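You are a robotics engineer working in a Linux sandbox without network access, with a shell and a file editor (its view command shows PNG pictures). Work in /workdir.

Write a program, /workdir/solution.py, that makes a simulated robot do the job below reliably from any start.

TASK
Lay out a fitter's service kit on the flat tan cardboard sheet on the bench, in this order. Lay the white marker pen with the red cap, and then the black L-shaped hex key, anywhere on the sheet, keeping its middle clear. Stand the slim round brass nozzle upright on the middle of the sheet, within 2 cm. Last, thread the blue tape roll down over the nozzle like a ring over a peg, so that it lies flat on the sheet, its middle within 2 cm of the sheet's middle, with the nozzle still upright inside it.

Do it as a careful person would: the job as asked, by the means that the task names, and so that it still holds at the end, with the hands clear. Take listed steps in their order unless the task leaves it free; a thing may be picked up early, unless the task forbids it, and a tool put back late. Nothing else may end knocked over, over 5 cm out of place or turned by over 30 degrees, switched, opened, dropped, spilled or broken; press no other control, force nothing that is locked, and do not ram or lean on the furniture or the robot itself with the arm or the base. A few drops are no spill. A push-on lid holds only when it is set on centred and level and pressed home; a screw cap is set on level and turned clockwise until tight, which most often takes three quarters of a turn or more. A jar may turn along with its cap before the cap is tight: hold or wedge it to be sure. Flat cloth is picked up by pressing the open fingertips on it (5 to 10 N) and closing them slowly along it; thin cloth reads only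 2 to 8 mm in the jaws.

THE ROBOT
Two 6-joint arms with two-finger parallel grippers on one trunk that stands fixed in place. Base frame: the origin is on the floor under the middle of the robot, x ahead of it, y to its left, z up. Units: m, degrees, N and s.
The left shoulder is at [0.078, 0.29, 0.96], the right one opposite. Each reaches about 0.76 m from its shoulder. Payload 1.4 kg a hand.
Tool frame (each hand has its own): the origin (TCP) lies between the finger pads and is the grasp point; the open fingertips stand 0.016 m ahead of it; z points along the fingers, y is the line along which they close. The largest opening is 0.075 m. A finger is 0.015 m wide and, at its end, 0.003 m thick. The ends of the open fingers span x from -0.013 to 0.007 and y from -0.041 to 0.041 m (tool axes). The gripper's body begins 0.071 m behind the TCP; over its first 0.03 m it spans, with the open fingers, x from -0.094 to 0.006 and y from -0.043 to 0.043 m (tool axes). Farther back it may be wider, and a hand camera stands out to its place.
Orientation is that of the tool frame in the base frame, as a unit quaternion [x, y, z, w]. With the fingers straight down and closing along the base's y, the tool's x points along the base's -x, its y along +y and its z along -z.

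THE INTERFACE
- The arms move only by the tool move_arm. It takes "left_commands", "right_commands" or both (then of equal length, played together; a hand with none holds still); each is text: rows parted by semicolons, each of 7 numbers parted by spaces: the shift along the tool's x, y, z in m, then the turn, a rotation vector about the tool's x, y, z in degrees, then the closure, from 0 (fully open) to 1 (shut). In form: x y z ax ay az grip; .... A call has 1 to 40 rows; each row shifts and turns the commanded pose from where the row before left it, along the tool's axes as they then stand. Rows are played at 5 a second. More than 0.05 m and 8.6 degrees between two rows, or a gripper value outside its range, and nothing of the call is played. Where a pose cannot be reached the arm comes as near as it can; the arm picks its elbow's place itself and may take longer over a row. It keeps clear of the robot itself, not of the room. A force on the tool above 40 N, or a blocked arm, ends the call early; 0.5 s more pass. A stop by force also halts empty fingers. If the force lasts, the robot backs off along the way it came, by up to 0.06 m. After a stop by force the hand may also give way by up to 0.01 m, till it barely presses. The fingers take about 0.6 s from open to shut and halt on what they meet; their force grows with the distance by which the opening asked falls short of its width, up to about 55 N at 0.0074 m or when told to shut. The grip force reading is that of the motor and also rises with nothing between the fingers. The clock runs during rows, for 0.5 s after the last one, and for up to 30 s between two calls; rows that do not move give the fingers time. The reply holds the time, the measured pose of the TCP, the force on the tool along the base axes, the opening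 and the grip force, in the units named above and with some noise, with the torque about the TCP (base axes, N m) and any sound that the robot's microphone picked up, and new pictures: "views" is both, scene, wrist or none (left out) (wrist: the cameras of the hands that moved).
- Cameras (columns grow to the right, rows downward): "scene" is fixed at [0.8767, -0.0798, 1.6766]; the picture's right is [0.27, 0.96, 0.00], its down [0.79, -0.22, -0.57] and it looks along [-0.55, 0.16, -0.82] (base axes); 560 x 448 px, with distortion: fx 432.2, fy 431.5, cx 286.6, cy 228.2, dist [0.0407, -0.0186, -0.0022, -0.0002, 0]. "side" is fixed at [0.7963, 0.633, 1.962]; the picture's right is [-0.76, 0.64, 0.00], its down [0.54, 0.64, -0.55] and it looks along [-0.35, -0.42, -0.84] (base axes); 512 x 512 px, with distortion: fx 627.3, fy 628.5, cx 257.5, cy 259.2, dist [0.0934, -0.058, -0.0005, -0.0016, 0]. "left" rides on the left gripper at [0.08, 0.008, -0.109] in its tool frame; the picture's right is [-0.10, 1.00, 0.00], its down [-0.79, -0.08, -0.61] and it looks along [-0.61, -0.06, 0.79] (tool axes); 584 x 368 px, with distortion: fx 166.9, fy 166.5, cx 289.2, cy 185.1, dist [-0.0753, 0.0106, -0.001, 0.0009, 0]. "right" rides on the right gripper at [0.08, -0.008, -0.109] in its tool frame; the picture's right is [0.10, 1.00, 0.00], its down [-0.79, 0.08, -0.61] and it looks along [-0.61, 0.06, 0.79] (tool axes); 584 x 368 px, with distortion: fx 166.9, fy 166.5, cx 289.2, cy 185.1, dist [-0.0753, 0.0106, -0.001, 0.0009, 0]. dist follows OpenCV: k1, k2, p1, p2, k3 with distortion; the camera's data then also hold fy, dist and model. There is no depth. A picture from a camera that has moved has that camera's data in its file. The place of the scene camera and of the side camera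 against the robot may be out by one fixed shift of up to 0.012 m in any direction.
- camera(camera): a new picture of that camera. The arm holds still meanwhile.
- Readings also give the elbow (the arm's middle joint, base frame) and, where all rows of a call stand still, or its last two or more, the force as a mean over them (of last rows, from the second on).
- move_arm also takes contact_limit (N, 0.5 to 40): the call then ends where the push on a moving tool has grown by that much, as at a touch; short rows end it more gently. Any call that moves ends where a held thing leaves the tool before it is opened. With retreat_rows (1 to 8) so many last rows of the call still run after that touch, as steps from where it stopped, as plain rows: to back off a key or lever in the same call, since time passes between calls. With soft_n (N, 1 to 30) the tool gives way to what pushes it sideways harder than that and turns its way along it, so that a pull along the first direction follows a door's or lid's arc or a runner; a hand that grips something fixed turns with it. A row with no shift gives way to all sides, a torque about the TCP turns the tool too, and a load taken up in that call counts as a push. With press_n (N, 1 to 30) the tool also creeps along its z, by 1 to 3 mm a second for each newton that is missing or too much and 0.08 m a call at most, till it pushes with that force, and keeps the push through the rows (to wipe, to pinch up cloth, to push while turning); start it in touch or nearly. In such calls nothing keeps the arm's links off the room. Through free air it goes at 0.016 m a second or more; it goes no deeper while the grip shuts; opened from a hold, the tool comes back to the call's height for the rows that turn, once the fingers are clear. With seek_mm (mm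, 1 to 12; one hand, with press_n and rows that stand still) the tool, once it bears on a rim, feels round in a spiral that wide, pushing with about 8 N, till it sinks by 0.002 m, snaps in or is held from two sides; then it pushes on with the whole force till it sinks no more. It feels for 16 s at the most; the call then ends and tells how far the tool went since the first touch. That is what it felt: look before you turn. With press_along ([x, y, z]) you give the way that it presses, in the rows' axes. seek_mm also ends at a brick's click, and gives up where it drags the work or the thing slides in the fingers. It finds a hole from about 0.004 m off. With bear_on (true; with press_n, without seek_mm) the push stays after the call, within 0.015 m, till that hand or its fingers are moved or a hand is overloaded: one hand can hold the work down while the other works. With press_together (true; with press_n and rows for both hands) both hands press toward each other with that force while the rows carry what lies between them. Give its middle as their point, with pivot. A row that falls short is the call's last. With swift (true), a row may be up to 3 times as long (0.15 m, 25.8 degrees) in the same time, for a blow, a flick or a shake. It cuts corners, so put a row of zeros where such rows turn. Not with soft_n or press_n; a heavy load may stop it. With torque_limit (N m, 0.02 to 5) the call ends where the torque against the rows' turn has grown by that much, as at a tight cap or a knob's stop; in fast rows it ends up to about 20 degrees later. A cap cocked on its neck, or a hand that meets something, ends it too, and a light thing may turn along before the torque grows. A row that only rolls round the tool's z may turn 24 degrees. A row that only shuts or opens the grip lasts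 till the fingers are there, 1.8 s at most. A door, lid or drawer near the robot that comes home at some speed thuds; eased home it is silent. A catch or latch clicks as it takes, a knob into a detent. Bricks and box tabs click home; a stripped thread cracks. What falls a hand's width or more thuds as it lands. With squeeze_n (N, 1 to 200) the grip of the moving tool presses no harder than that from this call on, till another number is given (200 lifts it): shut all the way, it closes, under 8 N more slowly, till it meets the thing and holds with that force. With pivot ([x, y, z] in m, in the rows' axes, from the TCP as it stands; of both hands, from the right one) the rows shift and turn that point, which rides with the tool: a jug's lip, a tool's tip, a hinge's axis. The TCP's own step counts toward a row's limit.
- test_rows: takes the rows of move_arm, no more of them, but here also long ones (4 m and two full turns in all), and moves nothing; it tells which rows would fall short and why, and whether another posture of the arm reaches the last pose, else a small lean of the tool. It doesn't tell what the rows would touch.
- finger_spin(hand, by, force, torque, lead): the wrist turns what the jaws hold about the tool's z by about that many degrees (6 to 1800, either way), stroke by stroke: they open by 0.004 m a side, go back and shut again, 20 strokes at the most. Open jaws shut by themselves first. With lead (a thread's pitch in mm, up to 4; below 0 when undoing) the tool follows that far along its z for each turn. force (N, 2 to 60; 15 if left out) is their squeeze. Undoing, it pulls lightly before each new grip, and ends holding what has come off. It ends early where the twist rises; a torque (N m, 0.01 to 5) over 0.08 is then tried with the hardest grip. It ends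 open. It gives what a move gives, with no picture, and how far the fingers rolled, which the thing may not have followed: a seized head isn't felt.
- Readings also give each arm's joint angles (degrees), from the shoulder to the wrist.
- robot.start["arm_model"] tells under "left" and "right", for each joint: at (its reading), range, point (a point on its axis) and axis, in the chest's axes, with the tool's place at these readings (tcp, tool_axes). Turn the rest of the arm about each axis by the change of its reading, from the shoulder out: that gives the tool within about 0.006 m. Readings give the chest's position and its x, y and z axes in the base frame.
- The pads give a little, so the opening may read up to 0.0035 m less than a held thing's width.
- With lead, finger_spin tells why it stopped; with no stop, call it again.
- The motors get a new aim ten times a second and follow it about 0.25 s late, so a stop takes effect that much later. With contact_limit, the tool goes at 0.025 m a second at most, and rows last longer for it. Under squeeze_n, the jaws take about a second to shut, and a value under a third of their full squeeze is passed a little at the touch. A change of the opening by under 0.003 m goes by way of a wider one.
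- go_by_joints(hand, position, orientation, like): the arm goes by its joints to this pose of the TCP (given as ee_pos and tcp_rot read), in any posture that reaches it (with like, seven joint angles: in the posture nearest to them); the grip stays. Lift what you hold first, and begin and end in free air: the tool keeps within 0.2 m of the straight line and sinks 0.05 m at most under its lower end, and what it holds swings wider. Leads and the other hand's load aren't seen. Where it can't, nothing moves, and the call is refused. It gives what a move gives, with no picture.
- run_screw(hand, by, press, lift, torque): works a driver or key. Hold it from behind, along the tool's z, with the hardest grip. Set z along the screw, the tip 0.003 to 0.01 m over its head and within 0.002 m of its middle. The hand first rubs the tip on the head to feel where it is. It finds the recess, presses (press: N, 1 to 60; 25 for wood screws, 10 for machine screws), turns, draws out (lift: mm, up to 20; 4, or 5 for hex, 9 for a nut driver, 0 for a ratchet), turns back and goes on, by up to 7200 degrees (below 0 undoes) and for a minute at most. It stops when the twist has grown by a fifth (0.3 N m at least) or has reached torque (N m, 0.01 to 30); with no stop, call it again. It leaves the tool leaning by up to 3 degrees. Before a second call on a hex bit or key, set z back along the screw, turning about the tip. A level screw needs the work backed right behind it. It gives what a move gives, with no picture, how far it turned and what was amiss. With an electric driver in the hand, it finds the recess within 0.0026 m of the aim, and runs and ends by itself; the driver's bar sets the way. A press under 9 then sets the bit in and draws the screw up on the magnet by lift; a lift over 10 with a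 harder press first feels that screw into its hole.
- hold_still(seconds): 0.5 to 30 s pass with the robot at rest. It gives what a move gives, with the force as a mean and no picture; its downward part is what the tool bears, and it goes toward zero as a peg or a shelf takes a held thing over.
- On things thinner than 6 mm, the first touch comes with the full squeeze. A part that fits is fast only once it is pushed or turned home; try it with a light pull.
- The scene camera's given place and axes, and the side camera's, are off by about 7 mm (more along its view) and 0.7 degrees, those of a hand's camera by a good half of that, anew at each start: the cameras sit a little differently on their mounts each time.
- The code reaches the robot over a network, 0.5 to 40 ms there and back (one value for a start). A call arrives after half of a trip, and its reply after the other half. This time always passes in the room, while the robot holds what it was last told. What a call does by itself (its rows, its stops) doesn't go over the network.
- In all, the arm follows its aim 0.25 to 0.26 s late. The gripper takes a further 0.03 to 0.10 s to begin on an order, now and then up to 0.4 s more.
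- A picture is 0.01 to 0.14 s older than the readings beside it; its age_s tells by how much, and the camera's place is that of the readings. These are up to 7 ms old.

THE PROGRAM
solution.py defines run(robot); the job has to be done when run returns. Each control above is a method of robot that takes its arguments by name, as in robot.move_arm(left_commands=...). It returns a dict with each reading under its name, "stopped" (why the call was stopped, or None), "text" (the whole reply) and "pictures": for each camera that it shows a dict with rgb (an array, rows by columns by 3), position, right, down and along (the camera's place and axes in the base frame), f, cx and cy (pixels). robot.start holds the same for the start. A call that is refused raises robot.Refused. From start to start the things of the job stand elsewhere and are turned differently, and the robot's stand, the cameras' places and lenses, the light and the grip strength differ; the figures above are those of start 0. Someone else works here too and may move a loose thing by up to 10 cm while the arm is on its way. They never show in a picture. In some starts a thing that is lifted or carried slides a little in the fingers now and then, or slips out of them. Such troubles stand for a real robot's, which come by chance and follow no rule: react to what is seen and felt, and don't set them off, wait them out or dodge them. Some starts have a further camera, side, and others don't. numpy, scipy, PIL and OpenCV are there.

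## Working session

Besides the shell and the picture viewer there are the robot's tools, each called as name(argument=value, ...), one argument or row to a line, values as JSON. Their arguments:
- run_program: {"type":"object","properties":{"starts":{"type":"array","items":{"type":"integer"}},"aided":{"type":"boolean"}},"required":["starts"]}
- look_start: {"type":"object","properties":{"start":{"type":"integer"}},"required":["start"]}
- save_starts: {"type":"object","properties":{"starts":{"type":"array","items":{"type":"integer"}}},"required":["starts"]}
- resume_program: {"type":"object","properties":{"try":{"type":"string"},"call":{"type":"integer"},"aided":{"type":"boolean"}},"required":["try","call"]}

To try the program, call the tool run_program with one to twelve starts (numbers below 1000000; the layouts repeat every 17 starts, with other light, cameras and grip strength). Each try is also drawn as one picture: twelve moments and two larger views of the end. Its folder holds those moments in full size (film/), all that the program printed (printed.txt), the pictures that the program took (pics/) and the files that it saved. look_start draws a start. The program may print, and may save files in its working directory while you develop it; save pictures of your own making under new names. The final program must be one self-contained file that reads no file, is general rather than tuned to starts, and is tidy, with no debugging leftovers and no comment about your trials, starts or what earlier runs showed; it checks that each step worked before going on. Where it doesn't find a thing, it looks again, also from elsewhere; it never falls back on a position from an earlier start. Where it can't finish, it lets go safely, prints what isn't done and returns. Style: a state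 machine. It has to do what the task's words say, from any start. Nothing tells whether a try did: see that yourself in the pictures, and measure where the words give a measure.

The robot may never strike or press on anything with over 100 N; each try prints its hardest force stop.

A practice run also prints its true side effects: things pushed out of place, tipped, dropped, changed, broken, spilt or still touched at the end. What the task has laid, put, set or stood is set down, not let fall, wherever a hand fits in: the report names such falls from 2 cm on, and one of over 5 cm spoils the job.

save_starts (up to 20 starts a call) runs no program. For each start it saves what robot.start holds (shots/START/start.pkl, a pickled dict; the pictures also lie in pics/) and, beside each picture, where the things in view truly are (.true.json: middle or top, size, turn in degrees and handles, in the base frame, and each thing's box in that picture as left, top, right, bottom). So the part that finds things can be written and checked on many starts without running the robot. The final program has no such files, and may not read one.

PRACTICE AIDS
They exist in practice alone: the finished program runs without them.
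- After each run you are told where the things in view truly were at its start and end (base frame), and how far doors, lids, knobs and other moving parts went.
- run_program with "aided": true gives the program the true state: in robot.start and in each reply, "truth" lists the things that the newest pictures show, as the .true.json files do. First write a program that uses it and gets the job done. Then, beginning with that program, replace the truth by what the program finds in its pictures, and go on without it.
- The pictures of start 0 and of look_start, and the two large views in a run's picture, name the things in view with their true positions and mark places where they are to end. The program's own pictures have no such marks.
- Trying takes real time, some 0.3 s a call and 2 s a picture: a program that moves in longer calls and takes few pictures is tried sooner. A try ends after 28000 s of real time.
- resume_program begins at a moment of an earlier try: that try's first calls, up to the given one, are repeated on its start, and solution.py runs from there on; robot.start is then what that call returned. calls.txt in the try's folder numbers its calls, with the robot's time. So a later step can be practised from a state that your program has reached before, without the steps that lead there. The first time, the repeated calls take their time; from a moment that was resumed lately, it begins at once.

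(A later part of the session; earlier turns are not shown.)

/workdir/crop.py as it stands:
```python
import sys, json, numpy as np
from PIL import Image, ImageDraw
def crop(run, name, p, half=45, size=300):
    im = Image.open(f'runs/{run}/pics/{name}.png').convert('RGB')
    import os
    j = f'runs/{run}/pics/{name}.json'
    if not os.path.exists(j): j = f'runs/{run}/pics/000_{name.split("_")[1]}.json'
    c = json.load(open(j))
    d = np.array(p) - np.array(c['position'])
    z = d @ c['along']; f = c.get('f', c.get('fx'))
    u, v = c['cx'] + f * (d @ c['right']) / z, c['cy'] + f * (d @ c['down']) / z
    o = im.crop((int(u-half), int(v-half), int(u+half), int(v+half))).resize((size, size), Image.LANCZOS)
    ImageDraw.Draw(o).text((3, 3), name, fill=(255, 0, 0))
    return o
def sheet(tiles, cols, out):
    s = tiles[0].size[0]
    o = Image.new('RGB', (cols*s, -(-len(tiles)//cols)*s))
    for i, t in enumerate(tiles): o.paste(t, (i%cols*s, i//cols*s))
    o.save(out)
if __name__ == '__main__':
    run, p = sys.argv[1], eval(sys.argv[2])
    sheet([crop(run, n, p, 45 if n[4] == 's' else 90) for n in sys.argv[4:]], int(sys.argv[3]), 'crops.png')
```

View /workdir/crops.png

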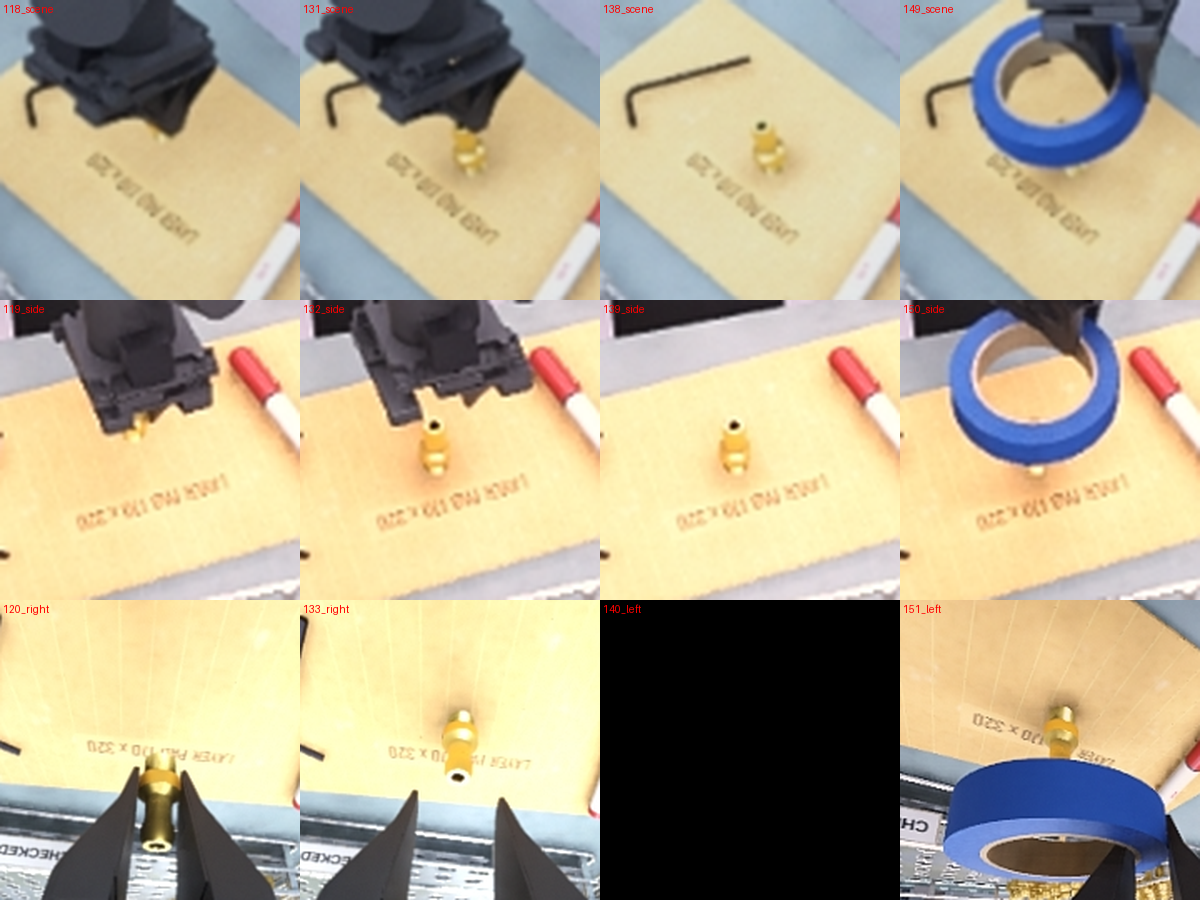

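```bash
cd /workdir && python3 crop.py 024_start223606 "(0.422,-0.039,0.79)" 5 153_scene 169_scene 176_scene 183_scene 214_scene 154_side 170_side 177_side 184_side 215_side 155_left 171_left 178_right 185_left 216_left; sed -n 126,160p runs/024_start223606/calls.txt | tr '\n' ';'
```

```text
126 155.7 s move_arm;127 157.6 s move_arm;128 157.7 s camera;129 161.3 s move_arm;130 161.3 s camera;131 161.4 s camera;132 161.4 s camera;133 165.3 s move_arm;134 165.3 s camera;135 165.4 s camera;136 165.4 s camera;137 167.1 s move_arm;138 168.9 s move_arm;139 169.8 s move_arm;140 170.8 s move_arm;141 171.7 s move_arm;142 172.6 s move_arm;143 173.6 s move_arm;144 174.5 s move_arm;145 175.6 s move_arm;146 176.5 s move_arm;147 178.2 s move_arm;148 180.6 s move_arm;149 180.6 s camera;150 180.7 s camera;151 180.7 s camera;152 187.1 s move_arm;153 190.0 s move_arm;154 193.9 s move_arm;155 193.9 s camera;156 194.0 s camera;157 194.1 s camera;158 196.5 s move_arm;159 200.3 s move_arm;160 204.4 s move_arm;
```

View /workdir/crops.png

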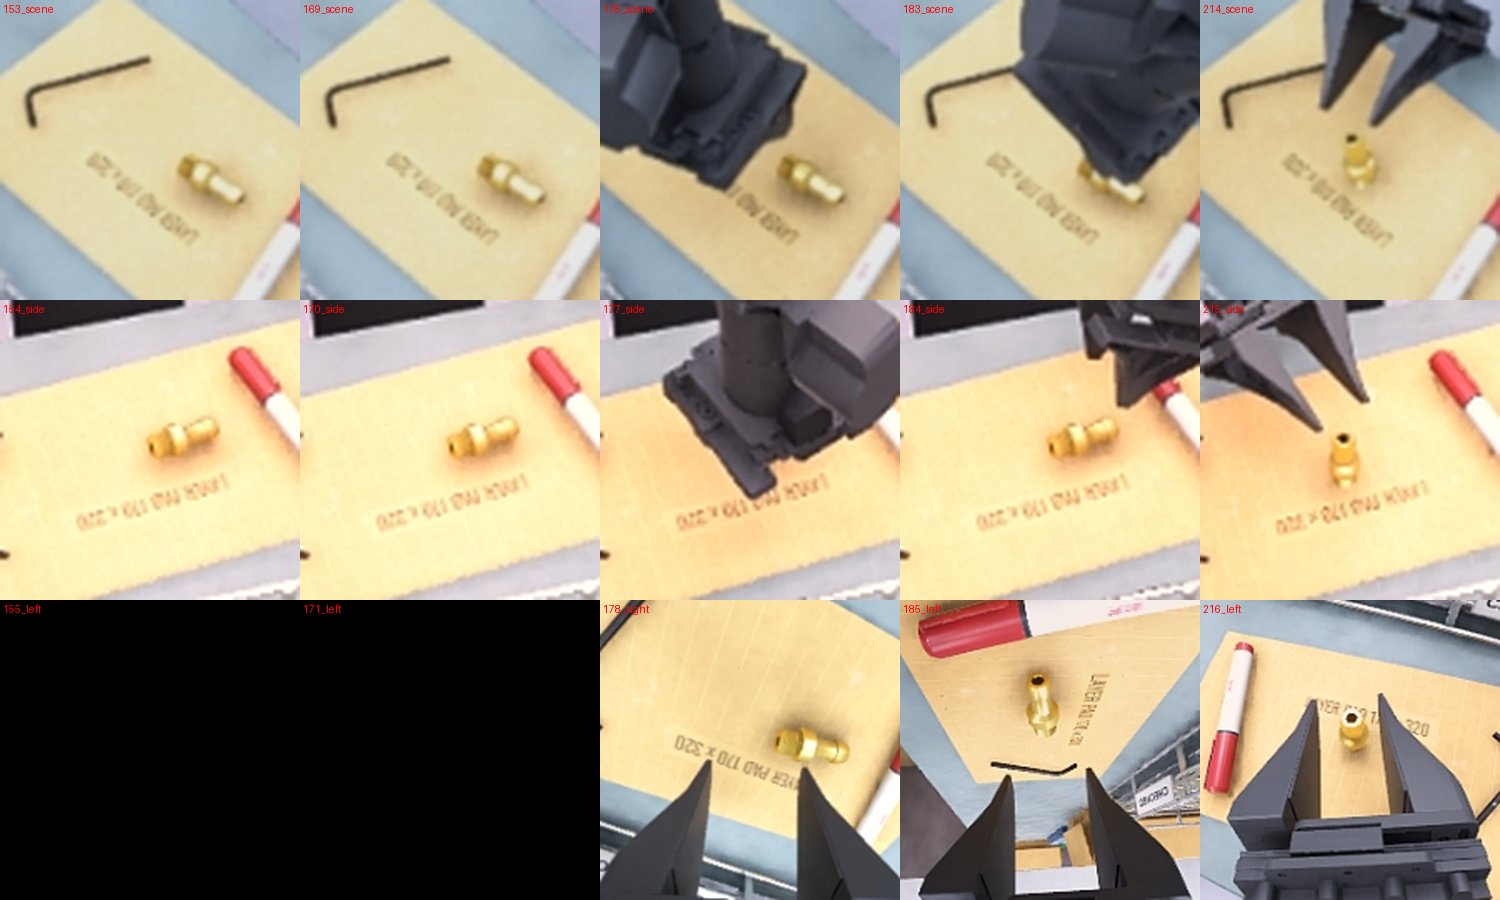

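```bash
cd /workdir && sed -n 205,302p solution.py && sed -n 437,481p solution.py && sed -n 668,940p solution.py
```

```text
@dataclass(eq=False)
class Thing:
    """A thing of the kit, in its own frame, whose origin is about its centre of mass."""
    name: str
    colour: str         # the map of View in which it shows
    parts: list         # convex pieces of that colour
    holes: list         # convex pieces that hide the colour
    probes: np.ndarray  # points that always show the colour
    anchor: tuple       # the middle of its largest patch of colour
    balls: np.ndarray   # its whole body
    rests: list         # the ways it can lie on a level surface
    likeness: float     # the least likeness of silhouette that counts as a sighting
    perches: list       # the ways it can lie on another thing, should it fall there

    @property
    def radius(self):
        return (norm(self.balls[:, :3], axis=1) + self.balls[:, 3]).max()

    def balls_at(self, frame):
        return np.c_[apply(frame, self.balls[:, :3]), self.balls[:, 3]]

    def rest_of(self, frame):
        return max(self.rests, key=lambda rest: rest[2, :3] @ frame[2, :3])

    def is_perched(self, frame):
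        return frame[2, 3] > self.rest_of(frame)[2, 3] + 2 * SHEET_TOP

    def is_round(self, rest):
        """Does it look the same at any heading, resting this way?"""
        return self in (NOZZLE, TAPE) and rest is self.rests[0]

    def coincides(self, first, second):
        """Does it take up about the same room in two poses, even if end for end?"""
        return norm(self.balls_at(first)[:, None] - self.balls_at(second), axis=-1).min(1).max() < 0.015


def leaning(height, half_length, leans):
    """The poses of a thing that is propped up at these angles, with one end on the ground."""
    return [pose((0, 0, height * np.cos(lean) + half_length * abs(np.sin(lean))), (0, lean, 0)) for lean in leans]


MARKER = Thing(
    "marker pen", "red",
    parts=[rod((0.024, 0, 0), (0.0675, 0, 0), 0.009, 0.008), rod((-0.0675, 0, 0), (-0.058, 0, 0), 0.008)],
    holes=[rod((-0.058, 0, 0), (0.024, 0, 0), 0.008)],
    probes=np.array([(x, 0, 0.005) for x in (-0.065, -0.062, 0.03, 0.04, 0.051, 0.062)]),
    anchor=(0.045, 0, 0),
    balls=beads((-0.059, 0, 0), (0.059, 0, 0), 0.009, 13),
    rests=[level(0, 0, 0.009)],
    likeness=0.8,
    perches=[level(0, 0, 0.034), *leaning(0.009, 0.067, (-0.34, -0.23, 0.23, 0.34))])

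KEY_TIP, KEY_BEND, KEY_TOE = np.array([(-0.059, -0.005, 0), (0.0335, -0.005, 0), (0.0335, 0.0285, 0)])
KEY_BALLS = np.vstack([beads(KEY_TIP, KEY_BEND, 0.0025, 14), beads(KEY_BEND, KEY_TOE, 0.0025, 6)])
KEY = Thing(
    "hex key", "dark",
    parts=[rod(KEY_TIP, KEY_BEND - (0.004, 0, 0), 0.0027), rod(KEY_BEND + (0, 0.004, 0), KEY_TOE, 0.0027),
           rod(KEY_BEND - (0.005, 0, 0), KEY_BEND + (0, 0.005, 0), 0.0027)],
    holes=[],
    probes=KEY_BALLS[:, :3],
    anchor=(0, 0, 0),
    balls=KEY_BALLS,
    rests=[level(0, 0, 0.0025), pose((0, 0, 0.0025), (np.pi, 0, 0))],
    likeness=0.86,
    perches=[])

NOZZLE_PROFILE = [(-0.025, 0.0075), (-0.0125, 0.0075), (-0.012, 0.0107), (-0.004, 0.0107), (0.0, 0.0059),
                  (0.016, 0.0059), (0.018, 0.0072), (0.025, 0.0057)]
NOZZLE = Thing(
    "brass nozzle", "brass",
    parts=[rod((0, 0, z0), (0, 0, z1), r0, r1) for (z0, r0), (z1, r1) in zip(NOZZLE_PROFILE, NOZZLE_PROFILE[1:])],
    holes=[],
    probes=np.linspace((0, 0, -0.022), (0, 0, 0.022), 7),
    anchor=(0, 0, -0.002),
    balls=np.vstack([beads((0, 0, -0.018), (0, 0, 0.018), 0.007, 6), [(0, 0, -0.007, 0.011)]]),
    rests=[level(0, 0, 0.025), pose((0, 0, 0.0105), (0, radians(97), 0))],
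    likeness=0.78,
    perches=[])

TAPE_WALL = 0.047
TAPE = Thing(
    "tape roll", "blue",
    parts=[rod((0, 0, -0.0125), (0, 0, 0.0125), 0.056, count=48)],
    holes=[circle((0, 0, 0.0125), (0, 0, 1), 0.041, 48)],
    probes=circle((0, 0, 0.0125), (0, 0, 1), 0.049),
    anchor=(0, 0, 0.005),
    balls=np.vstack([np.c_[circle((0, 0, z), (0, 0, 1), TAPE_WALL, 30), np.full(30, 0.009)]
                     for z in (-0.0035, 0.0035)]),
    rests=[level(0, 0, 0.0125)],
    likeness=0.8,
    perches=leaning(0.0125, 0.056, (0.2, 0.38, 0.56)))

KIT = (MARKER, KEY, NOZZLE, TAPE)


# ---------------------------------------------------------------- pictures

def fit_silhouette(view, evidence, valid, parts, holes, frame_of, doubt):
    """Adjust the parameters of frame_of till the parts' silhouette covers the evidence.

    doubt holds each parameter's spread about zero. Returns the frame, the
    likeness (0 to 1) and the share of the silhouette that is in plain view.
    """
    doubt = np.asarray(doubt, float)
    values = np.zeros(len(doubt))
    corners = np.vstack(parts)
    pixels = view.project(apply(frame_of(values), corners))
    margin = 4 + 0.012 / view.pixel_size(frame_of(values)[:3, 3])
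    low = np.clip(pixels.min(0) - margin, 0, view.size).astype(int)
    high = np.clip(pixels.max(0) + margin, 0, view.size).astype(int)
    inside = np.mean(((pixels >= 0) & (pixels < view.size)).all(1))
    if inside < 0.3:
        return frame_of(values), 0.0, 0.0
    coarse = 1 + int(np.sqrt(np.prod(high - low)) // 130)
    size = (high - low) // coarse
    window = np.s_[low[1]:low[1] + size[1] * coarse, low[0]:low[0] + size[0] * coarse]
    seen, weight = (cv2.resize(image[window].astype(np.float32), tuple(size), interpolation=cv2.INTER_AREA)
                    for image in (evidence, valid))
    moves = [norm(view.project(apply(frame_of(step * 0.01), corners)) - pixels, axis=1).mean() / 0.01
             for step in np.diag(doubt)]
    steps = np.minimum(0.7 * coarse / (np.array(moves) + 1e-9), 1)

    def drawn(at):
        return view.draw(parts, frame_of(at * doubt), low, size, 1 / coarse, holes)

    def soft(image, blur):
        return cv2.GaussianBlur(image * weight, (0, 0), blur).ravel()

    for blur in (3, 3, 2, 2, 1.5, 1, 1, 1):
        error = soft(seen - drawn(values), blur)
        slopes = np.array([soft(drawn(values + step) - drawn(values - step), blur) / (2 * step.sum())
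                           for step in np.diag(steps)])
        change = np.linalg.solve(slopes @ slopes.T + np.eye(len(doubt)), slopes @ error - values)
        values += change / max(1, abs(change / steps).max() / (3 * blur))
    model = drawn(values)
    reach = 2 * int(margin / coarse * 0.7) + 1
    near = cv2.dilate((model > 0.1).astype(np.uint8), np.ones((reach, reach)))
    ideal, real = soft(model, 1), soft(seen * near, 1)
    likeness = unit(ideal) @ unit(real) * ramp(ideal @ real / (ideal @ ideal + 1e-9), 0, 0.5)
    return frame_of(values * doubt), likeness, inside * (model * weight).sum() / (model.sum() + 1e-9)



@dataclass
class Sighting:
    frame: np.ndarray
    likeness: float
    visible: float
    view: View

    @property
    def weight(self):
        """How much it counts: more if it fits well, is in plain view and is seen from close by."""
        return (self.likeness - 0.6) * self.visible * np.sqrt(0.002 / self.view.pixel_size(self.frame[:3, 3]))


class Finder:
    """Looks for one thing in one picture."""

    def __init__(self, world, thing, view):
        self.world, self.thing, self.view = world, thing, view
        self.valid = ~view.hand
        depth = distance(view.frame, world.places[thing]) + 0.01 if thing in world.places else np.inf
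        for other, frame in world.places.items():
            if other is not thing:
                balls = other.balls_at(frame)
                self.valid &= ~view.covered_by(balls[norm(balls[:, :3] - view.frame[:3, 3], axis=1) < depth])
        self.evidence = getattr(view, thing.colour) * self.valid
        self.spread = cv2.GaussianBlur(cv2.dilate(self.evidence, disc(1)), (0, 0), 1.5)

    def fit(self, frame_of, doubt):
        thing, view = self.thing, self.view
        frame, likeness, visible = fit_silhouette(view, self.evidence, self.valid, thing.parts, thing.holes, frame_of, doubt)
        probes = apply(frame, thing.probes)
        in_view = view.sample(self.valid, probes)
        lacking = np.mean(in_view & (view.sample(self.spread, probes) < 0.04))
        return Sighting(frame, likeness * ramp(lacking, 0.8, 0.2), min(visible, in_view.mean()), view)

    def fit_resting(self, start):
        """Fit the place and heading of the thing, which rests about in this pose."""
        return self.fit(lambda change: nudged(start, np.r_[change[:2], 0, 0, 0, change[2]], start[:3, 3]), (0.02, 0.02, 0.4))

    def fit_hanging(self, start):
        """Fit the height of the thing, which is held about in this pose. Only the ring shows how it leans."""
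        lean = 0.1 if self.thing is TAPE else 0.002
        return self.fit(lambda change: nudged(start, np.r_[change, 0], start[:3, 3]), (0.0007, 0.0007, 0.01, lean, lean))

    def sightings(self, starts):
        return [self.fit_resting(start) for start in starts if self.can_see(start[:3, 3])]

    def can_see(self, point):
        """Is the point on the open bench, near enough, and neither seen edgewise nor from the corner of the eye?"""
        view = self.view
        return (np.all((point[:2] > WORK_AREA[0]) & (point[:2] < WORK_AREA[1])) and view.faces(point, 0.45)
                and view.pixel_size(point) < 0.004 and unit(view.frame[:3, 3] - point)[2] > 0.3
                and self.world.clutter.clearance(point[None])[0] > -0.03)

    def stands_alone(self, frame):
        """Is its colour mostly absent round it? This tells the kit from the stock in the trays."""
        thing, view = self.thing, self.view
        ring = np.vstack([circle(frame[:3, 3], (0, 0, 1), thing.radius + gap, 48) for gap in (0.01, 0.017, 0.024, 0.031)])
        outline = cv2.convexHull(view.project(apply(frame, np.vstack(thing.parts))).astype(np.float32))
        beyond = np.array([cv2.pointPolygonTest(outline, pixel, True) < -2 for pixel in view.project(ring)])
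        if self.world.clutter.clearance(frame[None, :3, 3]) > 0:
            beyond &= self.world.clutter.clearance(ring) > 0.01
        return np.mean(view.sample(self.evidence, ring) * beyond) < 0.1

    def is_borne(self, frame):
        """Does it lie on the ground, or else touch another thing?"""
        return not self.thing.is_perched(frame) or any(
            abs(gaps(self.thing.balls_at(frame), other.balls_at(place)).min()) < 0.008
            for other, place in self.world.places.items() if other is not self.thing)

    def guesses(self):
        """The likeliest rough poses of the thing, from the patches of its colour."""
        thing, view = self.thing, self.view
        _, _, stats, middles = cv2.connectedComponentsWithStats((self.spread > 0.22).astype(np.uint8))
        patches = list(zip(middles, view.on_plane(middles, thing.rests[0][2, 3]), stats[:, cv2.CC_STAT_AREA]))[1:]
        patches = [(middle, self.world.ground(spot)) for middle, spot, area in patches
                   if 1.5e-4 < area * view.pixel_size(spot) ** 2 < 0.1 and self.can_see(spot)]
        found = []
        for rest in (*thing.rests, *thing.perches):
            yaws, shifts = range(0, 360, 5), (-0.006, 0, 0.006)
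            if thing.is_round(rest):
                yaws, shifts = [0], np.linspace(-0.7, 0.7, 15) * thing.radius
            turned = np.array([level(0, 0, 0, radians(yaw)) @ rest for yaw in yaws])
            shifted = np.array([level(x, y) for x, y in product(shifts, repeat=2)])
            anchors = apply(turned, [thing.anchor])[:, 0]
            for middle, base in patches:
                frames = turned.copy()
                frames[:, :3, 3] += view.on_plane([middle], base + anchors[:, 2:]) - anchors
                frames = (shifted[:, None] @ frames).reshape(-1, 4, 4)
                cover = view.sample(self.spread, apply(frames, thing.probes)).mean(1)
                frame = frames[cover.argmax()]
                if cover.max() > 0.35 and self.is_borne(frame) and self.stands_alone(frame):
                    found.append((cover.max(), frame))
                    if thing is NOZZLE and not thing.is_round(rest):
                        found.append((cover.max(), nudged(frame, np.r_[0, 0, 0, 0, 0, np.pi], frame[:3, 3])))
        return [frame for _, frame in sorted(found, key=lambda pair: -pair[0])[:6]]


class Clutter:
    """The room behind the sheet that no picture has shown to be empty."""

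    CELL, LAYERS = 0.01, 13

    def __init__(self):
        self.origin = np.r_[WORK_AREA[0], 0]
        shape = *np.rint(np.ptp(WORK_AREA, axis=0) / self.CELL).astype(int), self.LAYERS
        self.cells = self.origin + self.CELL * np.moveaxis(np.indices(shape), 0, -1)
        self.solid = np.zeros(shape, bool)
        self.distances = np.ones(shape)

    def carve(self, views, sheet):
        """Whatever lies between a camera and the bare bench or the sheet is empty."""
        self.solid = self.cells[..., 0] > sheet[0, 3] + 0.04
        for view in views:
            known = view.bare | view.tan * (view.draw([Calibration.CORNERS], sheet, (0, 0), view.size) > 0.5)
            _, labels, stats, _ = cv2.connectedComponentsWithStats(known)
            known = known * (stats[labels, cv2.CC_STAT_AREA] > 1500)
            known = cv2.dilate(cv2.morphologyEx(known, cv2.MORPH_CLOSE, disc(4)), disc(2)) * ~view.hand
            steep = unit(view.frame[:3, 3] - self.cells)[..., 2] > 0.55
            self.solid &= ~(steep & (view.sample(known, self.cells) > 0))
        self.measure()

    def leave_out(self, balls):
        """The things of the kit are no clutter."""
        distances, nearest = cKDTree(balls[:, :3]).query(self.cells)
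        self.solid &= distances > balls[nearest, 3] + 0.012
        self.measure()

    def measure(self):
        """Drop what is too thin or stands on nothing, and find the distances to the rest."""
        self.solid = ndimage.binary_opening(self.solid, np.ones((5, 5, 1)))
        self.solid &= ndimage.binary_dilation(self.solid[..., :1], np.ones((3, 3, 1)))
        if self.solid.any():
            depth = np.pad(ndimage.distance_transform_edt(self.solid), ((0, 0), (0, 0), (0, 12)))
            self.distances = self.CELL * np.where(depth, 0.5 - depth, ndimage.distance_transform_edt(depth == 0) - 0.5)

    def clearance(self, points):
        """How far the points are from the clutter; below zero within it."""
        indices = np.moveaxis((points - self.origin) / self.CELL, -1, 0)
        return ndimage.map_coordinates(self.distances, indices, order=1, mode="nearest")


class World:
    """All that is known of the bench, kept up to date from the robot's replies."""

    def __init__(self, start):
        self.chains = {side: Chain(start, side) for side in SIDES}
        self.fixed_cameras = [name for name in start["pictures"] if name not in SIDES]
        self.calibration = Calibration(self.chains, self.fixed_cameras)
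        self.clutter = Clutter()
        self.readings = dict(start)
        self.places = {}
        self.bench = None
        self.failed_poses = []
        self.mount_likeness = dict.fromkeys(SIDES, 0.0)

    @property
    def sheet(self):
        return self.calibration.sheet

    def angles(self, side):
        return radians(self.readings[f"{side}_joint angles"])[self.chains[side].joints] if side in SIDES else None

    def tool(self, side):
        return self.calibration.tool(side, self.angles(side))

    def gap(self, side):
        return self.readings[f"{side}_finger_gap"]

    def ground(self, point):
        """The height of what lies under the point: the sheet or the bench."""
        return SHEET_TOP * np.all(abs(apply(inv(self.sheet), [point])[0, :2]) < SHEET_HALF)

    def off_bench(self, points):
        """How far the points lie outside the stretch of bench on which things have been seen to lie."""
        return (points[:, :2] @ self.bench.equations[:, :2].T + self.bench.equations[:, 2]).max(1)

    def see(self, pictures):
        """Calibrated views of pictures that were taken with the arms where they are now."""
        riding = {thing: inv(self.sheet) @ frame for thing, frame in self.places.items() if self.ground(frame[:3, 3])}
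        views = [View(name, pictures[name]) for name in sorted(pictures, key=lambda name: name in SIDES)]
        for view in views:
            if view.name in SIDES:
                self.check_mount(view)
            self.calibration.observe(view, self.angles(view.name))
        for view in views:
            view.frame = self.calibration.camera(view, self.angles(view.name))[0]
            self.mask_hands(view)
        self.places.update({thing: self.sheet @ frame for thing, frame in riding.items()})
        return views

    def check_mount(self, view):
        side = view.name
        tool = raised(self.chains[side].forward(self.angles(side))[0], -BENCH_HEIGHT)
        self.calibration.mounts.setdefault(side, inv(tool) @ view.frame)
        if self.mount_likeness[side] < 0.993 and self.gap(side) > 0.07:
            mount, likeness = measure_mount(view, tool, self.gap(side))
            if likeness > max(0.9, self.mount_likeness[side] + 0.003):
                self.calibration.mounts[side], self.mount_likeness[side] = mount, likeness

    def mask_hands(self, view):
        for side in SIDES:
            tool = self.tool(side)
            parts = [part for part in finger_parts(self.gap(side)) + HAND_BODY if view.faces(apply(tool, part))]
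            view.hand |= cv2.dilate(view.draw(parts, tool, (0, 0), view.size), disc(1)) > 0.1

    def map_out(self, views):
        """From the first look round: the clutter, the things and the stretch of bench that bears them."""
        self.clutter.carve(views, self.sheet)
        self.locate(views)
        for thing, frame in self.places.items():
            self.clutter.leave_out(thing.balls_at(frame))
        borne = [*apply(self.sheet, 0.6 * Calibration.CORNERS), *(frame[:3, 3] for frame in self.places.values())]
        self.bench = ConvexHull(np.array(borne)[:, :2])

    def locate(self, views, but=None):
        """Update the things' places, the largest first. Returns those that were seen."""
        seen = []
        for thing in (TAPE, MARKER, NOZZLE, KEY):
            sighting = None if thing is but else self.sight(thing, views)
            if sighting is not None:
                self.places[thing] = sighting.frame
                seen.append(thing)
        return seen

    def sight(self, thing, views):
        """The sighting on which the pictures agree best, or None."""
        finders = [Finder(self, thing, view) for view in views]
        expected = [self.places[thing]] if thing in self.places else []
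        fits = [fit for finder in finders for fit in finder.sightings(expected) if fit.visible > 0.55]
        plain = [fit.likeness for fit in fits if fit.visible > 0.9]
        # It is sought elsewhere only if its old place is in plain view. A fallen nozzle can look like a standing one.
        if not expected or (plain and (max(plain) < 0.93 or thing is NOZZLE)):
            fits += [fit for finder in finders for fit in finder.sightings(finder.guesses()) if fit.visible > 0.75]
        fits = [fit for fit in fits if fit.likeness > thing.likeness]

        def agreeing(fit):
            return [other for other in fits if thing.coincides(other.frame, fit.frame)]

        def support(fit):
            """A new place needs more votes than the old one."""
            group = agreeing(fit)
            votes = sum(max((other.weight for other in group if other.view is view), default=0) for view in views)
            if expected and thing.coincides(fit.frame, *expected):
                return votes + 0.08
            outlying = ramp(self.off_bench(fit.frame[None, :3, 3])[0], 0.03, 0.12) if self.bench else 0
            return votes - 0.1 * outlying

        best = max(fits, key=support, default=None)
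        if best is None or support(best) < 0.2:
            return None
        return max(agreeing(best), key=lambda fit: fit.weight)

    def in_grip(self, thing, view):
        """The held thing's pose: as it was thought to be, unless the hand's camera shows that it has slid."""
        finder, frame = Finder(self, thing, view), self.places[thing]
        unmoved = finder.fit(lambda shift: pose(shift) @ frame, [0.0007] * 3)
        best = max((finder.fit_hanging(raised(frame, -drop)) for drop in (0, 0.01, 0.02, 0.03)),
                   key=lambda fit: fit.likeness)
        sunk = (thing.balls_at(frame) - thing.balls_at(best.frame))[:, 2].max()
        pads = np.c_[apply(self.tool(view.name), [(0, 0, 0.01)]), 0.005]
        possible = gaps(thing.balls_at(best.frame), pads).min() < 0
        return best.frame if possible and sunk > 0.013 and best.likeness > max(0.85, unmoved.likeness + 0.05) else frame


# ---------------------------------------------------------------- planning

HOVER = 0.06
SAG = 0.012  # how far a moving hand and its load may hang below their path
MIDDLE_KEPT_CLEAR = 0.075
BLOCKED, IMPOSSIBLE = 40.0, 1000.0  # costs: touching another thing of the kit, and out of reach
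```

```bash
cd /workdir && sed -n 940,1150p solution.py; ls; cat build.sh; cat src/z_dev.py; cat ed.py
```

```text
class Trouble(Exception):
    """A step has not gone as it should."""


@dataclass
class Grip:
    """A way to hold a thing."""
    in_hand: np.ndarray  # the thing's pose in the tool frame
    width: float
    opening: float
    on_ground: bool      # do the fingertips go right down to the bench?
    cost: float


@dataclass
class Transfer:
    """A way to move a thing."""
    cost: float = IMPOSSIBLE
    side: str = None
    grip: Grip = None
    pick: np.ndarray = None  # the tool's pose as it takes the thing


def grips(thing, rest):
    """The ways to take a thing that rests this way."""

    def around(points, headings, tilts, rolls, tip_height, width, openings, easiest, extra=0.0):
        options = product(enumerate(points), headings, tilts, rolls, enumerate(openings))
        for (rank, point), heading, tilt, roll, (narrow, opening) in options:
            point = apply(rest, [point])[0]
            tool = tool_pose((0, 0, 0), *radians([heading, tilt, roll]))
            tool[2, 3] = tip_height - lowest(tool, hand_balls(opening)[0])
            # The fingers' middle line is to pass through the point.
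            tip, line = apply(tool, [(0, 0, 0.0155)])[0], tool[:3, :3] @ (0.3, 0, 1)
            tool[:2, 3] = (point - tip - line * (point[2] - tip[2]) / line[2])[:2]
            cost = extra + 0.3 * rank + 0.4 * narrow + ((tilt - easiest) / 30) ** 2 + abs(roll) / 15
            yield Grip(inv(tool) @ rest, width, opening, tip_height == 0, cost)

    rolls = (0, -12, 12, -24, 24)
    if thing is MARKER:
        barrel = [(x, 0, 0) for x in (0, 0.012, -0.02, 0.03)]
        return list(around(barrel, (0, 180), range(-10, 41, 10), rolls, 0, 0.018, (0.044, 0.032), 12))
    if thing is KEY:
        long_leg = [(x, KEY_BEND[1], 0) for x in (0, 0.012, -0.02)]
        short_leg = [KEY_TOE - (0, 0.012, 0)]
        return [*around(long_leg, (0, 180), range(-10, 41, 5), (0,), 0, 0.005, (0.03, 0.02), 8),
                *around(short_leg, (90, 270), range(-10, 41, 5), (0,), 0, 0.005, (0.022,), 8, extra=5)]
    if thing is TAPE:
        return list(around([(0, TAPE_WALL, 0.002)], (0, 180), range(0, 51, 5), (0,), 0.006, 0.018, (0.044, 0.034), 15))
    if thing.is_round(rest):
        return list(around([(0, 0, -0.007)], (0,), range(0, 46, 5), (0,), 0.009, 0.022, (0.05, 0.038), 22))
    # A lying nozzle is held best by its collar, but can be stood up only by its tip.
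    return [*around([(0, 0, -0.007)], (0, 180), range(-10, 41, 10), rolls, 0, 0.022, (0.046, 0.034), 10),
            *around([(0, 0, 0.016)], (0, 180), range(-40, 46, 5), (0,), 0, 0.014, (0.042, 0.032), 0, extra=0.5)]


class Planner:
    """Weighs up tool poses for one arm against its reach and what is in the way."""

    def __init__(self, world, side=None, ignoring=()):
        self.world, self.side = world, side
        others = [thing.balls_at(frame) for thing, frame in world.places.items() if thing not in ignoring]
        self.others = np.vstack(others + [(0, 0, 9, 0)])
        self.tree = cKDTree(self.others[:, :3])

    def crowding(self, frames, balls):
        """What it costs to have these balls in each of the frames, for nearness to other things."""
        distances, nearest = self.tree.query(apply(frames, balls[:, :3]), distance_upper_bound=0.1)
        gap = (distances - self.others[nearest % len(self.others), 3] - balls[:, 3]).min(-1)
        return 8 * np.maximum(0, 1 - gap / 0.02) ** 2 + BLOCKED * (gap < 0.001) + self.near_clutter(frames, balls)

    def near_clutter(self, frames, balls):
        gap = (self.world.clutter.clearance(apply(frames, balls[:, :3])) - balls[:, 3]).min(-1)
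        return 5 * np.maximum(0, 1 - gap / 0.03) ** 2

    def strain(self, tools, opening, load=None, in_passing=False):
        """What each tool pose costs, with the load's balls given in the tool frame."""
        ends, rest = hand_balls(opening)
        sagged = raised(tools, -SAG if in_passing else 0)
        height = lowest(sagged, rest)
        wrist = apply(tools, [(0, 0, -0.25)])[:, 0, 0]
        possible = (height > 0.007) & (wrist > 0.175)  # clear of the bench and of the robot's own chest
        room = np.zeros(len(tools))
        room[possible] = self.world.calibration.angles(self.side, tools[possible])[1]
        possible &= room > radians(-1.5 if in_passing else 3)
        cost = 2 * ramp(room, radians(18), 0) ** 2 + 2 * ramp(height, 0.025, 0) ** 2 + ramp(wrist, 0.22, 0.175)
        cost[possible] += self.crowding(sagged[possible], np.vstack([ends, rest] + ([] if load is None else [load])))
        cost[possible] += 0.6 * self.near_clutter(sagged[possible], rest)  # even where the fingertips must go close
        for failed in self.world.failed_poses:
            cost += 4 * np.exp(-(distance(tools, failed) / 0.03) ** 2 - np.sum((tools - failed) ** 2, (1, 2)) / 0.1)
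        return np.where(possible, cost, IMPOSSIBLE)

    def access(self, frames, ways):
        """For each grip and each pose of the thing, the cost of having the hand there and above it."""
        costs = np.zeros((len(ways), len(frames)))
        for opening in {grip.opening for grip in ways}:
            chosen = [index for index, grip in enumerate(ways) if grip.opening == opening]
            tools = np.concatenate([frames @ inv(ways[index].in_hand) for index in chosen])
            cost = self.strain(tools, opening)
            possible = cost < IMPOSSIBLE
            cost[possible] += self.strain(raised(tools[possible], HOVER), opening)
            costs[chosen] = cost.reshape(len(chosen), len(frames))
        return costs

    def transfer(self, thing, goals, goal_costs):
        """The cheapest way to bring the thing to one of the goals."""
        frame = self.world.places[thing]
        rest = thing.rest_of(frame)
        frames = frame @ turns(10) if thing.is_round(rest) else frame[None]
        ways = grips(thing, rest)
        picking = self.access(frames, ways) + [[grip.cost] for grip in ways]
        best = Transfer()
        for index in np.argsort(picking.min(1)):
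            if picking[index].min() + goal_costs.min(initial=IMPOSSIBLE) >= best.cost:
                break
            grip = ways[index]
            total = picking[index].min() + (self.access(goals, [grip])[0] + goal_costs).min()
            if total < best.cost:
                best = Transfer(total, self.side, grip, frames[picking[index].argmin()] @ inv(grip.in_hand))
        return best

    def onward(self, ways, frames, goals, goal_costs):
        """For each of these poses of a thing, the cost of bringing it on from there to one of the goals."""
        placing = (self.access(goals, ways) + goal_costs).min(1, initial=IMPOSSIBLE) + [grip.cost for grip in ways]
        best = np.argsort(placing)[:12]
        return (self.access(frames, [ways[index] for index in best]) + placing[best, None]).min(0)

    def viewpoint(self, spot, height, heading):
        """A tool pose near this heading from which the hand's camera sees the spot, or None."""
        options = list(product(radians([0, -20, 20, -45, 45]), range(10, 46, 5), (0, 0.04, 0.08, 0.14)))
        tools = np.array([tool_pose((spot[0] - back * np.cos(heading + swing), spot[1] - back * np.sin(heading + swing),
                                     height), heading + swing, radians(tilt)) for swing, tilt, back in options])
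        costs = self.strain(tools, FULL_OPENING) + [abs(swing) + abs(tilt - 20) / 50 + 8 * back
                                                    for swing, tilt, back in options]
        return tools[costs.argmin()] if costs.min() < IMPOSSIBLE else None

    def route(self, start, goal, opening, least_height, load=None):
        """Tool poses from start to goal: round or over what is in the way, and no higher than need be."""
        calibration, along = self.world.calibration, np.linspace(0, 1, 21)
        sweep = calibration.tool(self.side, np.linspace(*calibration.angles(self.side, [start, goal])[0], len(along)))
        line = np.linspace(start[:3, 3], goal[:3, 3], len(along))
        if load is None:
            sweep[:, 2, 3] = np.maximum(line[:, 2], least_height)
        else:
            sweep[:, 2, 3] += least_height - lowest(sweep, load)
        across = np.sin(np.pi * along)[:, None] * np.cross(line[-1] - line[0], (0, 0, 1))
        tracks = [(2 * abs(bow), line + bow * across) for bow in (0, 0.15, -0.15, 0.3, -0.3)] + [(1, sweep[:, :3, 3])]
        rises = np.array([0, 0.012, 0.025, 0.04, 0.055, 0.075, 0.1, 0.13])

        def strain(tools):
            return self.strain(tools, opening, load, in_passing=True)

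        best_cost, best = IMPOSSIBLE, None
        for extra, track in tracks:
            if extra >= best_cost:
                break
            path = sweep.copy()
            path[:, :2, 3] = track[:, :2]
            costs = strain(np.concatenate([raised(path, rise) for rise in rises]))
            rise = rises[(costs.reshape(len(rises), -1) + 25 * rises[:, None]).argmin(0)]
            rise = ndimage.uniform_filter1d(ndimage.maximum_filter1d(rise, 5), 3, mode="nearest")
            path[:, 2, 3] += rise
            cost = strain(path[2:-1]).max() + 30 * rise.max() + extra
            if load is not None:
                cost += 5 * ramp(self.world.off_bench(path[:, :3, 3]), 0, 0.04).mean()
            if cost < best_cost:
                best_cost, best = cost, path
        if best is None:
            raise Trouble("the arm finds no way there")
        return [*best[strain(best) < IMPOSSIBLE], goal]


def turns(step):
    """Turns about the vertical, all the way round in steps of so many degrees."""
    return np.array([level(0, 0, 0, radians(yaw)) for yaw in range(0, 360, step)])


def room_on_sheet(thing, frames, sheet):
    """How far a thing in each of these poses stays within the sheet's edges and out of its middle."""
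    points = apply(inv(sheet) @ frames, thing.balls[:, :3])[..., :2]
    room = np.minimum((SHEET_HALF - abs(points)).min(-1), norm(points, axis=-1) - MIDDLE_KEPT_CLEAR)
    return (room - thing.balls[:, 3]).min(-1)


def goals_on_sheet(planner, thing, rest):
    """The poses that the task allows for the thing, and what each costs."""
    sheet = planner.world.sheet
    if thing in (NOZZLE, TAPE):
        frames = sheet @ turns(10) @ thing.rests[0]
        return frames, planner.crowding(frames, thing.balls)
    frames = np.concatenate([sheet @ level(x, y) @ turns(15) @ rest
                             for x, y in product((0, -0.025, 0.025), (0.11, 0.12, -0.11, -0.12))])
    room = room_on_sheet(thing, frames, sheet)
    frames, room = frames[room > 0.009], room[room > 0.009]
    return frames, 1.5 * ramp(room, 0.022, 0.005) ** 2 + planner.crowding(frames, thing.balls)


def goals_aside(planner, thing, rest):
    """Poses on the free bench beside the sheet, and what each costs."""
    world = planner.world
    spots = world.clutter.cells[::3, ::4, 0].reshape(-1, 3)
    beside = (abs(apply(inv(world.sheet), spots)[:, :2]) - SHEET_HALF).max(1) > thing.radius + 0.01
    spots = spots[beside][np.argsort(world.off_bench(spots[beside]))[:24]]
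    frames = np.concatenate([level(*spot) @ turns(20) @ rest for spot in spots])
    return frames, (3 * distance(frames, world.sheet) + 20 * ramp(world.off_bench(frames[:, :3, 3]), 0, 0.05)
                    + planner.crowding(frames, thing.balls))


# ------------------------------------------------------------------ motion
build.sh
cal.py
cal2.py
cal3.py
col.py
core.py
core_013.py
core_014.py
core_015.py
core_016.py
core_020.py
crop.py
crops.png
ed.py
ev.py
explore_base.py
final_017.py
final_019.py
final_022.py
fing.py
fk.py
hooks.py
kin.py
lst.py
mont.py
pics
rp.py
runs
shots
slips_023.png
sol_016.py
solution.py
src
src_v1
start0
t1.py
t_cal.py
t_cal2.py
t_dbg.py
t_desc.py
t_dir.py
t_find.py
t_grip.py
t_grip2.py
t_hand.py
t_ik.py
t_map.py
t_path.py
t_plan.py
t_same.py
t_see.py
t_shape.py
t_sheet.py
t_sheetmove.py
t_trk.py
tr.sh
v
#!/bin/bash
cd /workdir; cat src/[a-y]_*.py > core.py
if [ "$1" = final ]; then cp core.py solution.py; elif [ "$1" = dev ]; then cat core.py src/z_dev.py > solution.py
  if [ -n "$2" ]; then cat hooks.py >> solution.py; echo -e "$2" >> solution.py; fi
fi


# ===== development harness (not part of the final program) =====
import pickle as _pickle, time as _time, traceback as _tb
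class _Rec:
    def __init__(s, robot):
        s.r = robot; s.start = robot.start; s.Refused = robot.Refused; s.calls = []; s.state = ''; s.lines = []; s.truth = {}; s.t = 0; s.held = {}
    def log(s, *a):
        s.lines.append(' '.join(str(x) for x in a))
    def __getattr__(s, name):
        def f(**kw):
            o = getattr(s.r, name)(**kw)
            k = dict(o)
            if k.get('pictures'):
                k['pictures'] = {n: {**p, 'rgb': cv2.imencode('.png', p['rgb'])[1]} for n, p in o['pictures'].items()}
                for t in o.get('truth', []) or []:
                    if 'size' in t and t['name'] != 'brass fitting': s.truth[t['name'].split()[-1]] = (t['centre'], t['yaw'], t['tilt'], o.get('time_s'))
            s.t = o.get('time_s', s.t)
            s.calls.append((name, kw, k, s.state)); return o
        return f
def _fr(F):
    return '(%s y%.0f t%.0f)' % (' '.join('%.0f' % v for v in F[:3, 3] * 1000), np.degrees(np.arctan2(F[1, 0], F[0, 0])), np.degrees(np.arccos(np.clip(F[2, 2], -1, 1))))
def _tl(T):
    return '(%s h%.0f t%.0f r%.0f)' % (' '.join('%.0f' % v for v in T[:3, 3] * 1000), np.degrees(heading_of(T)), np.degrees(np.arctan2(-T[2, 0], -T[2, 2])), np.degrees(np.arcsin(T[2, 1])))
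_HOOK = None; _NOSIDE = False
def run(robot, save=True):
    rec = _Rec(robot)
    if _NOSIDE: rec.start = {**rec.start, 'pictures': {k: v for k, v in rec.start['pictures'].items() if k != 'side'}}
    job = Job(rec); rec.job = job
    def wrap(name):
        f = getattr(job, name)
        def g():
            rec.state = name + ':' + (job.thing.name if job.thing else ''); t0 = _time.process_time(); r = None
            try:
                r = f()
                if _HOOK: r = _HOOK(job, name, r) or r
                return r
            except Trouble as e:
                r = 'TROUBLE ' + str(e); raise
            finally:
                w = job.world; th = job.thing; x = ''
                if name in ('survey', 'inspect', 'search'):
                    x = 'sheet' + _fr(w.sheet) + ' '.join(t.name[:3] + _fr(F) for t, F in w.places.items())
                elif name == 'plan' and job.target is not None: x = 'target' + _tl(job.target) + ' open %.3f' % job.grip.opening
                elif name in ('approach', 'release', 'descend', 'recover') and th in w.places: x = 'at' + _fr(w.places[th]) + (' sheet' + _fr(w.sheet)) * (name == 'release')
                elif name in ('grasp', 'set_down', 'carry', 'lift'):
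                    x = 'tool' + _tl(job.arm.tool) + ' off%s gap %.1f' % (((job.arm.tool - job.target)[:3, 3] * 1000).round(), job.arm.gap * 1000) + ' held' + _fr(job.arm.tool @ job.grip.in_hand)
                if name in ('approach', 'release', 'carry', 'grasp', 'recover', 'descend') and rec.truth and th:
                    t = rec.truth.get({'marker pen': 'pen', 'hex key': 'key', 'brass nozzle': 'nozzle', 'tape roll': 'tape'}[th.name])
                    if t:
                        F = level(t[0][0], t[0][1], t[0][2] - 0.76, radians(t[1]))
                        if th is KEY: F = F @ level(0.0115, -0.0105 if t[2] < 90 else 0.0105)
                        x += ' TRUE(%s y%d t%d)' % (' '.join('%.0f' % v for v in F[:3, 3] * 1000), t[1], t[2])
                        if name in ('grasp', 'carry') and job.holding: x += ' INH%s' % ((inv(job.arm.tool) @ F - job.grip.in_hand)[:3, 3] * 1000).round()
                if job.holding: rec.held[len(rec.calls)] = job.grip.in_hand.copy()
                if name == 'plan' and job.detour: x += ' DETOUR'
                if name != 'choose':
                    rec.log('#%d %.0fs cpu%.1f' % (len(rec.calls), rec.t, _time.process_time() - t0), name, th.name[:3] if th else '', job.arm.side[0], x, '->', getattr(r, 'name', r))
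        setattr(job, name, g)
    for st in State:
        if st is not State.DONE: wrap(st.name.lower())
    try:
        job.run()
    except Exception:
        rec.log(_tb.format_exc()); print(_tb.format_exc()[-600:])
    finally:
        if save:
            open('log.txt', 'w').write('\n'.join(rec.lines) + '\n')
            _pickle.dump(rec.held, open('held.pkl', 'wb'))
            _pickle.dump((rec.start, rec.calls), open('log.pkl', 'wb'))
    return rec if not save else None
def sub(p,*pairs):
    p='/workdir/src/'+p; s=open(p).read()
    for a,b in zip(pairs[::2],pairs[1::2]):
        assert s.count(a)==1,(p,a,s.count(a)); s=s.replace(a,b)
    open(p,'w').write(s)
```

```bash
cd /workdir && ./build.sh dev && cmp core.py final_022.py && echo core_same; cat rp.py; cat hooks.py; cat tr.sh; ls runs | sed 's/_start.*//' | uniq -c | tr '\n' ' '; ls runs/*/log.pkl | wc -l
```

```text
core_same
# replay the pictures of a run through the perception
import pickle, sys, numpy as np, cv2
from core import *
NM={'marker pen':MARKER,'hex key':KEY,'brass nozzle':NOZZLE,'masking tape':TAPE}
def load(run):
    start,calls=pickle.load(open('runs/%s/log.pkl'%run,'rb'))
    return start,calls
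def dec(p): return {n:{**q,'rgb':cv2.imdecode(q['rgb'],1)} for n,q in p.items()}
def replay(run, upto=10**9):
    start,calls=load(run); w=World(start); truth={}
    def tr(o):
        for t in o.get('truth') or []:
            if t['name']!='brass fitting': truth[t['name']]=t
    tr(start)
    yield -1,'start',w.see(start['pictures']),w,truth
    pics={}
    for i,(name,kw,o,state) in enumerate(calls):
        if i>upto: return
        w.readings.update(o)
        if o.get('pictures'):
            pics.update(dec(o['pictures'])); tr(o)
            if i+1==len(calls) or calls[i+1][0]!='camera' or calls[i+1][1]['camera'] in pics:
                yield i,state,w.see(pics),w,truth; pics={}
def true_frame(t):
    th=NM[t['name']]; x,y,z=t['centre']; F=level(x,y,z-0.76,radians(t['yaw']))
    if th is KEY:
        if t['tilt']>90: F=F@pose(turn=(np.pi,0,0))
        F=F@level(0.0115,-0.0105)
    return F
def overlay(th,v,F,sz=200,half=None):
    px=v.project(apply(F,np.vstack(th.parts))); c=px.mean(0); h=half or max(20,np.ptp(px,axis=0).max()*0.9); s=sz/2/h
    M=np.array([[s,0,sz/2-s*c[0]],[0,s,sz/2-s*c[1]]])
    a=cv2.warpAffine(v.rgb,M,(sz,sz),flags=cv2.INTER_CUBIC).clip(0,255).astype(np.uint8)
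    e=np.dstack([getattr(v,th.colour)*255]*3); e[v.hand]=(0,0,120)
    b=cv2.warpAffine(e.astype(np.float32),M,(sz,sz),flags=cv2.INTER_NEAREST).astype(np.uint8)
    for p in th.parts:
        q=v.project(apply(F,p))*s+M[:,2]; cv2.polylines(b,[cv2.convexHull(q.astype(np.int32))],True,(255,0,0),1)
    return np.vstack([a,b])

_done = set()
def _drop(job, part, tilt=0.0):
    """Carry part of the way, then let the thing fall."""
    arm = job.arm; above = job.aim_at_goal()
    path = Planner(job.world, arm.side, {job.thing}).route(arm.tool, above, job.grip.width, 0.045, job.thing.balls_at(job.grip.in_hand))
    path = path[:max(2, int(len(path) * part))]
    arm.travel(path, 0.12)
    if tilt: arm.straight(nudged(arm.tool, np.r_[0, 0, 0, tilt], arm.tool[:3, 3]))
    arm.play([arm.aim] * 2, [0.06, 0.06]); arm.rise(0.02); arm.play([arm.aim] * 2, [0, 0])
    raise Trouble('TEST drop')
def _HOOK(job, name, r):
    rng = np.random.default_rng(int(abs(job.robot.start['left_ee_pos'][0]) * 1e4) + len(_done))
    if name == 'grasp' and r is State.CARRY and job.thing not in _done and job.thing in _DROPS:
        _done.add(job.thing); a = rng.uniform(0, 2 * np.pi)
        _drop(job, rng.uniform(0.1, 1.1), tuple(0.42 * np.array([np.cos(a), np.sin(a), 0])) if job.thing is NOZZLE else 0)
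#!/bin/bash
# context round the troubles of a run
grep -B${2:-2} -A${3:-1} -E "TROUBLE [^T]" runs/$1/log.txt | sed -E 's/ cpu[0-9.]+//; s/ -> [A-Z_]+$//' | cut -c1-165
      1 002       4 003       1 004       1 005       8 006       8 007       1 008       2 009       6 010       4 011       6 012      12 013       6 014       6 015       6 016      12 017       3 018      12 019      12 020       4 021      12 022      12 023      12 024 90
```

run_program(
  starts=[223606],
  aided=true,
)

```text
start 223606: the program ran to its end; ended at 183 s after 155 calls; force stops 0; side effects: none; picture: runs/025_start223606/film.png
truly, at the start (base frame, m): marker pen middle [0.376, 0.429, 0.769], turned -82.0 degrees; corrugated layer pad middle [0.422, -0.039, 0.761], turned 5.0 degrees; hex key middle [0.361, -0.371, 0.762], turned -58.0 degrees; brass nozzle middle [0.353, -0.234, 0.785], turned -61.0 degrees; masking tape middle [0.351, 0.217, 0.772], turned 84.0 degrees; brass fitting middle [0.61, 0.122, 0.807], turned -26.0 degrees; brass fitting middle [0.609, 0.086, 0.807], turned -139.0 degrees; brass fitting middle [0.61, 0.228, 0.807], turned 157.0 degrees; brass fitting middle [0.609, 0.264, 0.807], turned -80.0 degrees; brass fitting middle [0.646, 0.123, 0.807], turned -150.0 degrees; brass fitting middle [0.647, 0.086, 0.807], turned 159.0 degrees; brass fitting middle [0.61, 0.301, 0.807], turned 157.0 degrees; brass fitting middle [0.646, 0.227, 0.807], turned 28.0 degrees; brass fitting middle [0.646, 0.264, 0.807], turned 85.0 degrees; brass fitting middle [0.609, 0.338, 0.807], turned 160.0 degrees; brass fitting middle [0.683, 0.122, 0.807], turned 160.0 degrees
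truly, at the end (base frame, m): marker pen middle [0.409, 0.072, 0.772], turned -160.0 degrees; corrugated layer pad middle [0.422, -0.039, 0.761], turned 5.0 degrees; hex key middle [0.424, -0.134, 0.765], turned -26.0 degrees; brass nozzle middle [0.419, -0.042, 0.788], turned -59.0 degrees; masking tape middle [0.415, -0.033, 0.775], turned 79.0 degrees; bench carton front flap middle [0.554, -0.475, 0.84], turned to 258.0 degrees (shut 0.0, open 240.0); brass fitting middle [0.609, 0.448, 0.807], turned 161.0 degrees; brass fitting middle [0.609, 0.411, 0.807], turned 40.0 degrees; brass fitting middle [0.61, 0.485, 0.807], turned 90.0 degrees; brass fitting middle [0.61, 0.375, 0.807], turned 164.0 degrees; brass fitting middle [0.609, 0.338, 0.807], turned 160.0 degrees; brass fitting middle [0.61, 0.301, 0.807], turned 157.0 degrees; brass fitting middle [0.646, 0.448, 0.807], turned 156.0 degrees; brass fitting middle [0.646, 0.411, 0.807], turned 42.0 degrees; brass fitting middle [0.609, 0.264, 0.807], turned -80.0 degrees; brass fitting middle [0.646, 0.486, 0.807], turned -33.0 degrees
truly, parts that move: bench carton front flap turns from 0 (shut) to 240 (open) degrees: 258 at the start, 258 to 258 on the way, 258 at the end; bench carton left flap turns from 0 (shut) to 240 (open) degrees: 255 at the start, 255 to 255 on the way, 255 at the end; bench carton right flap turns from 0 (shut) to 240 (open) degrees: 255 at the start, 255 to 255 on the way, 255 at the end
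The kit is laid out.
```

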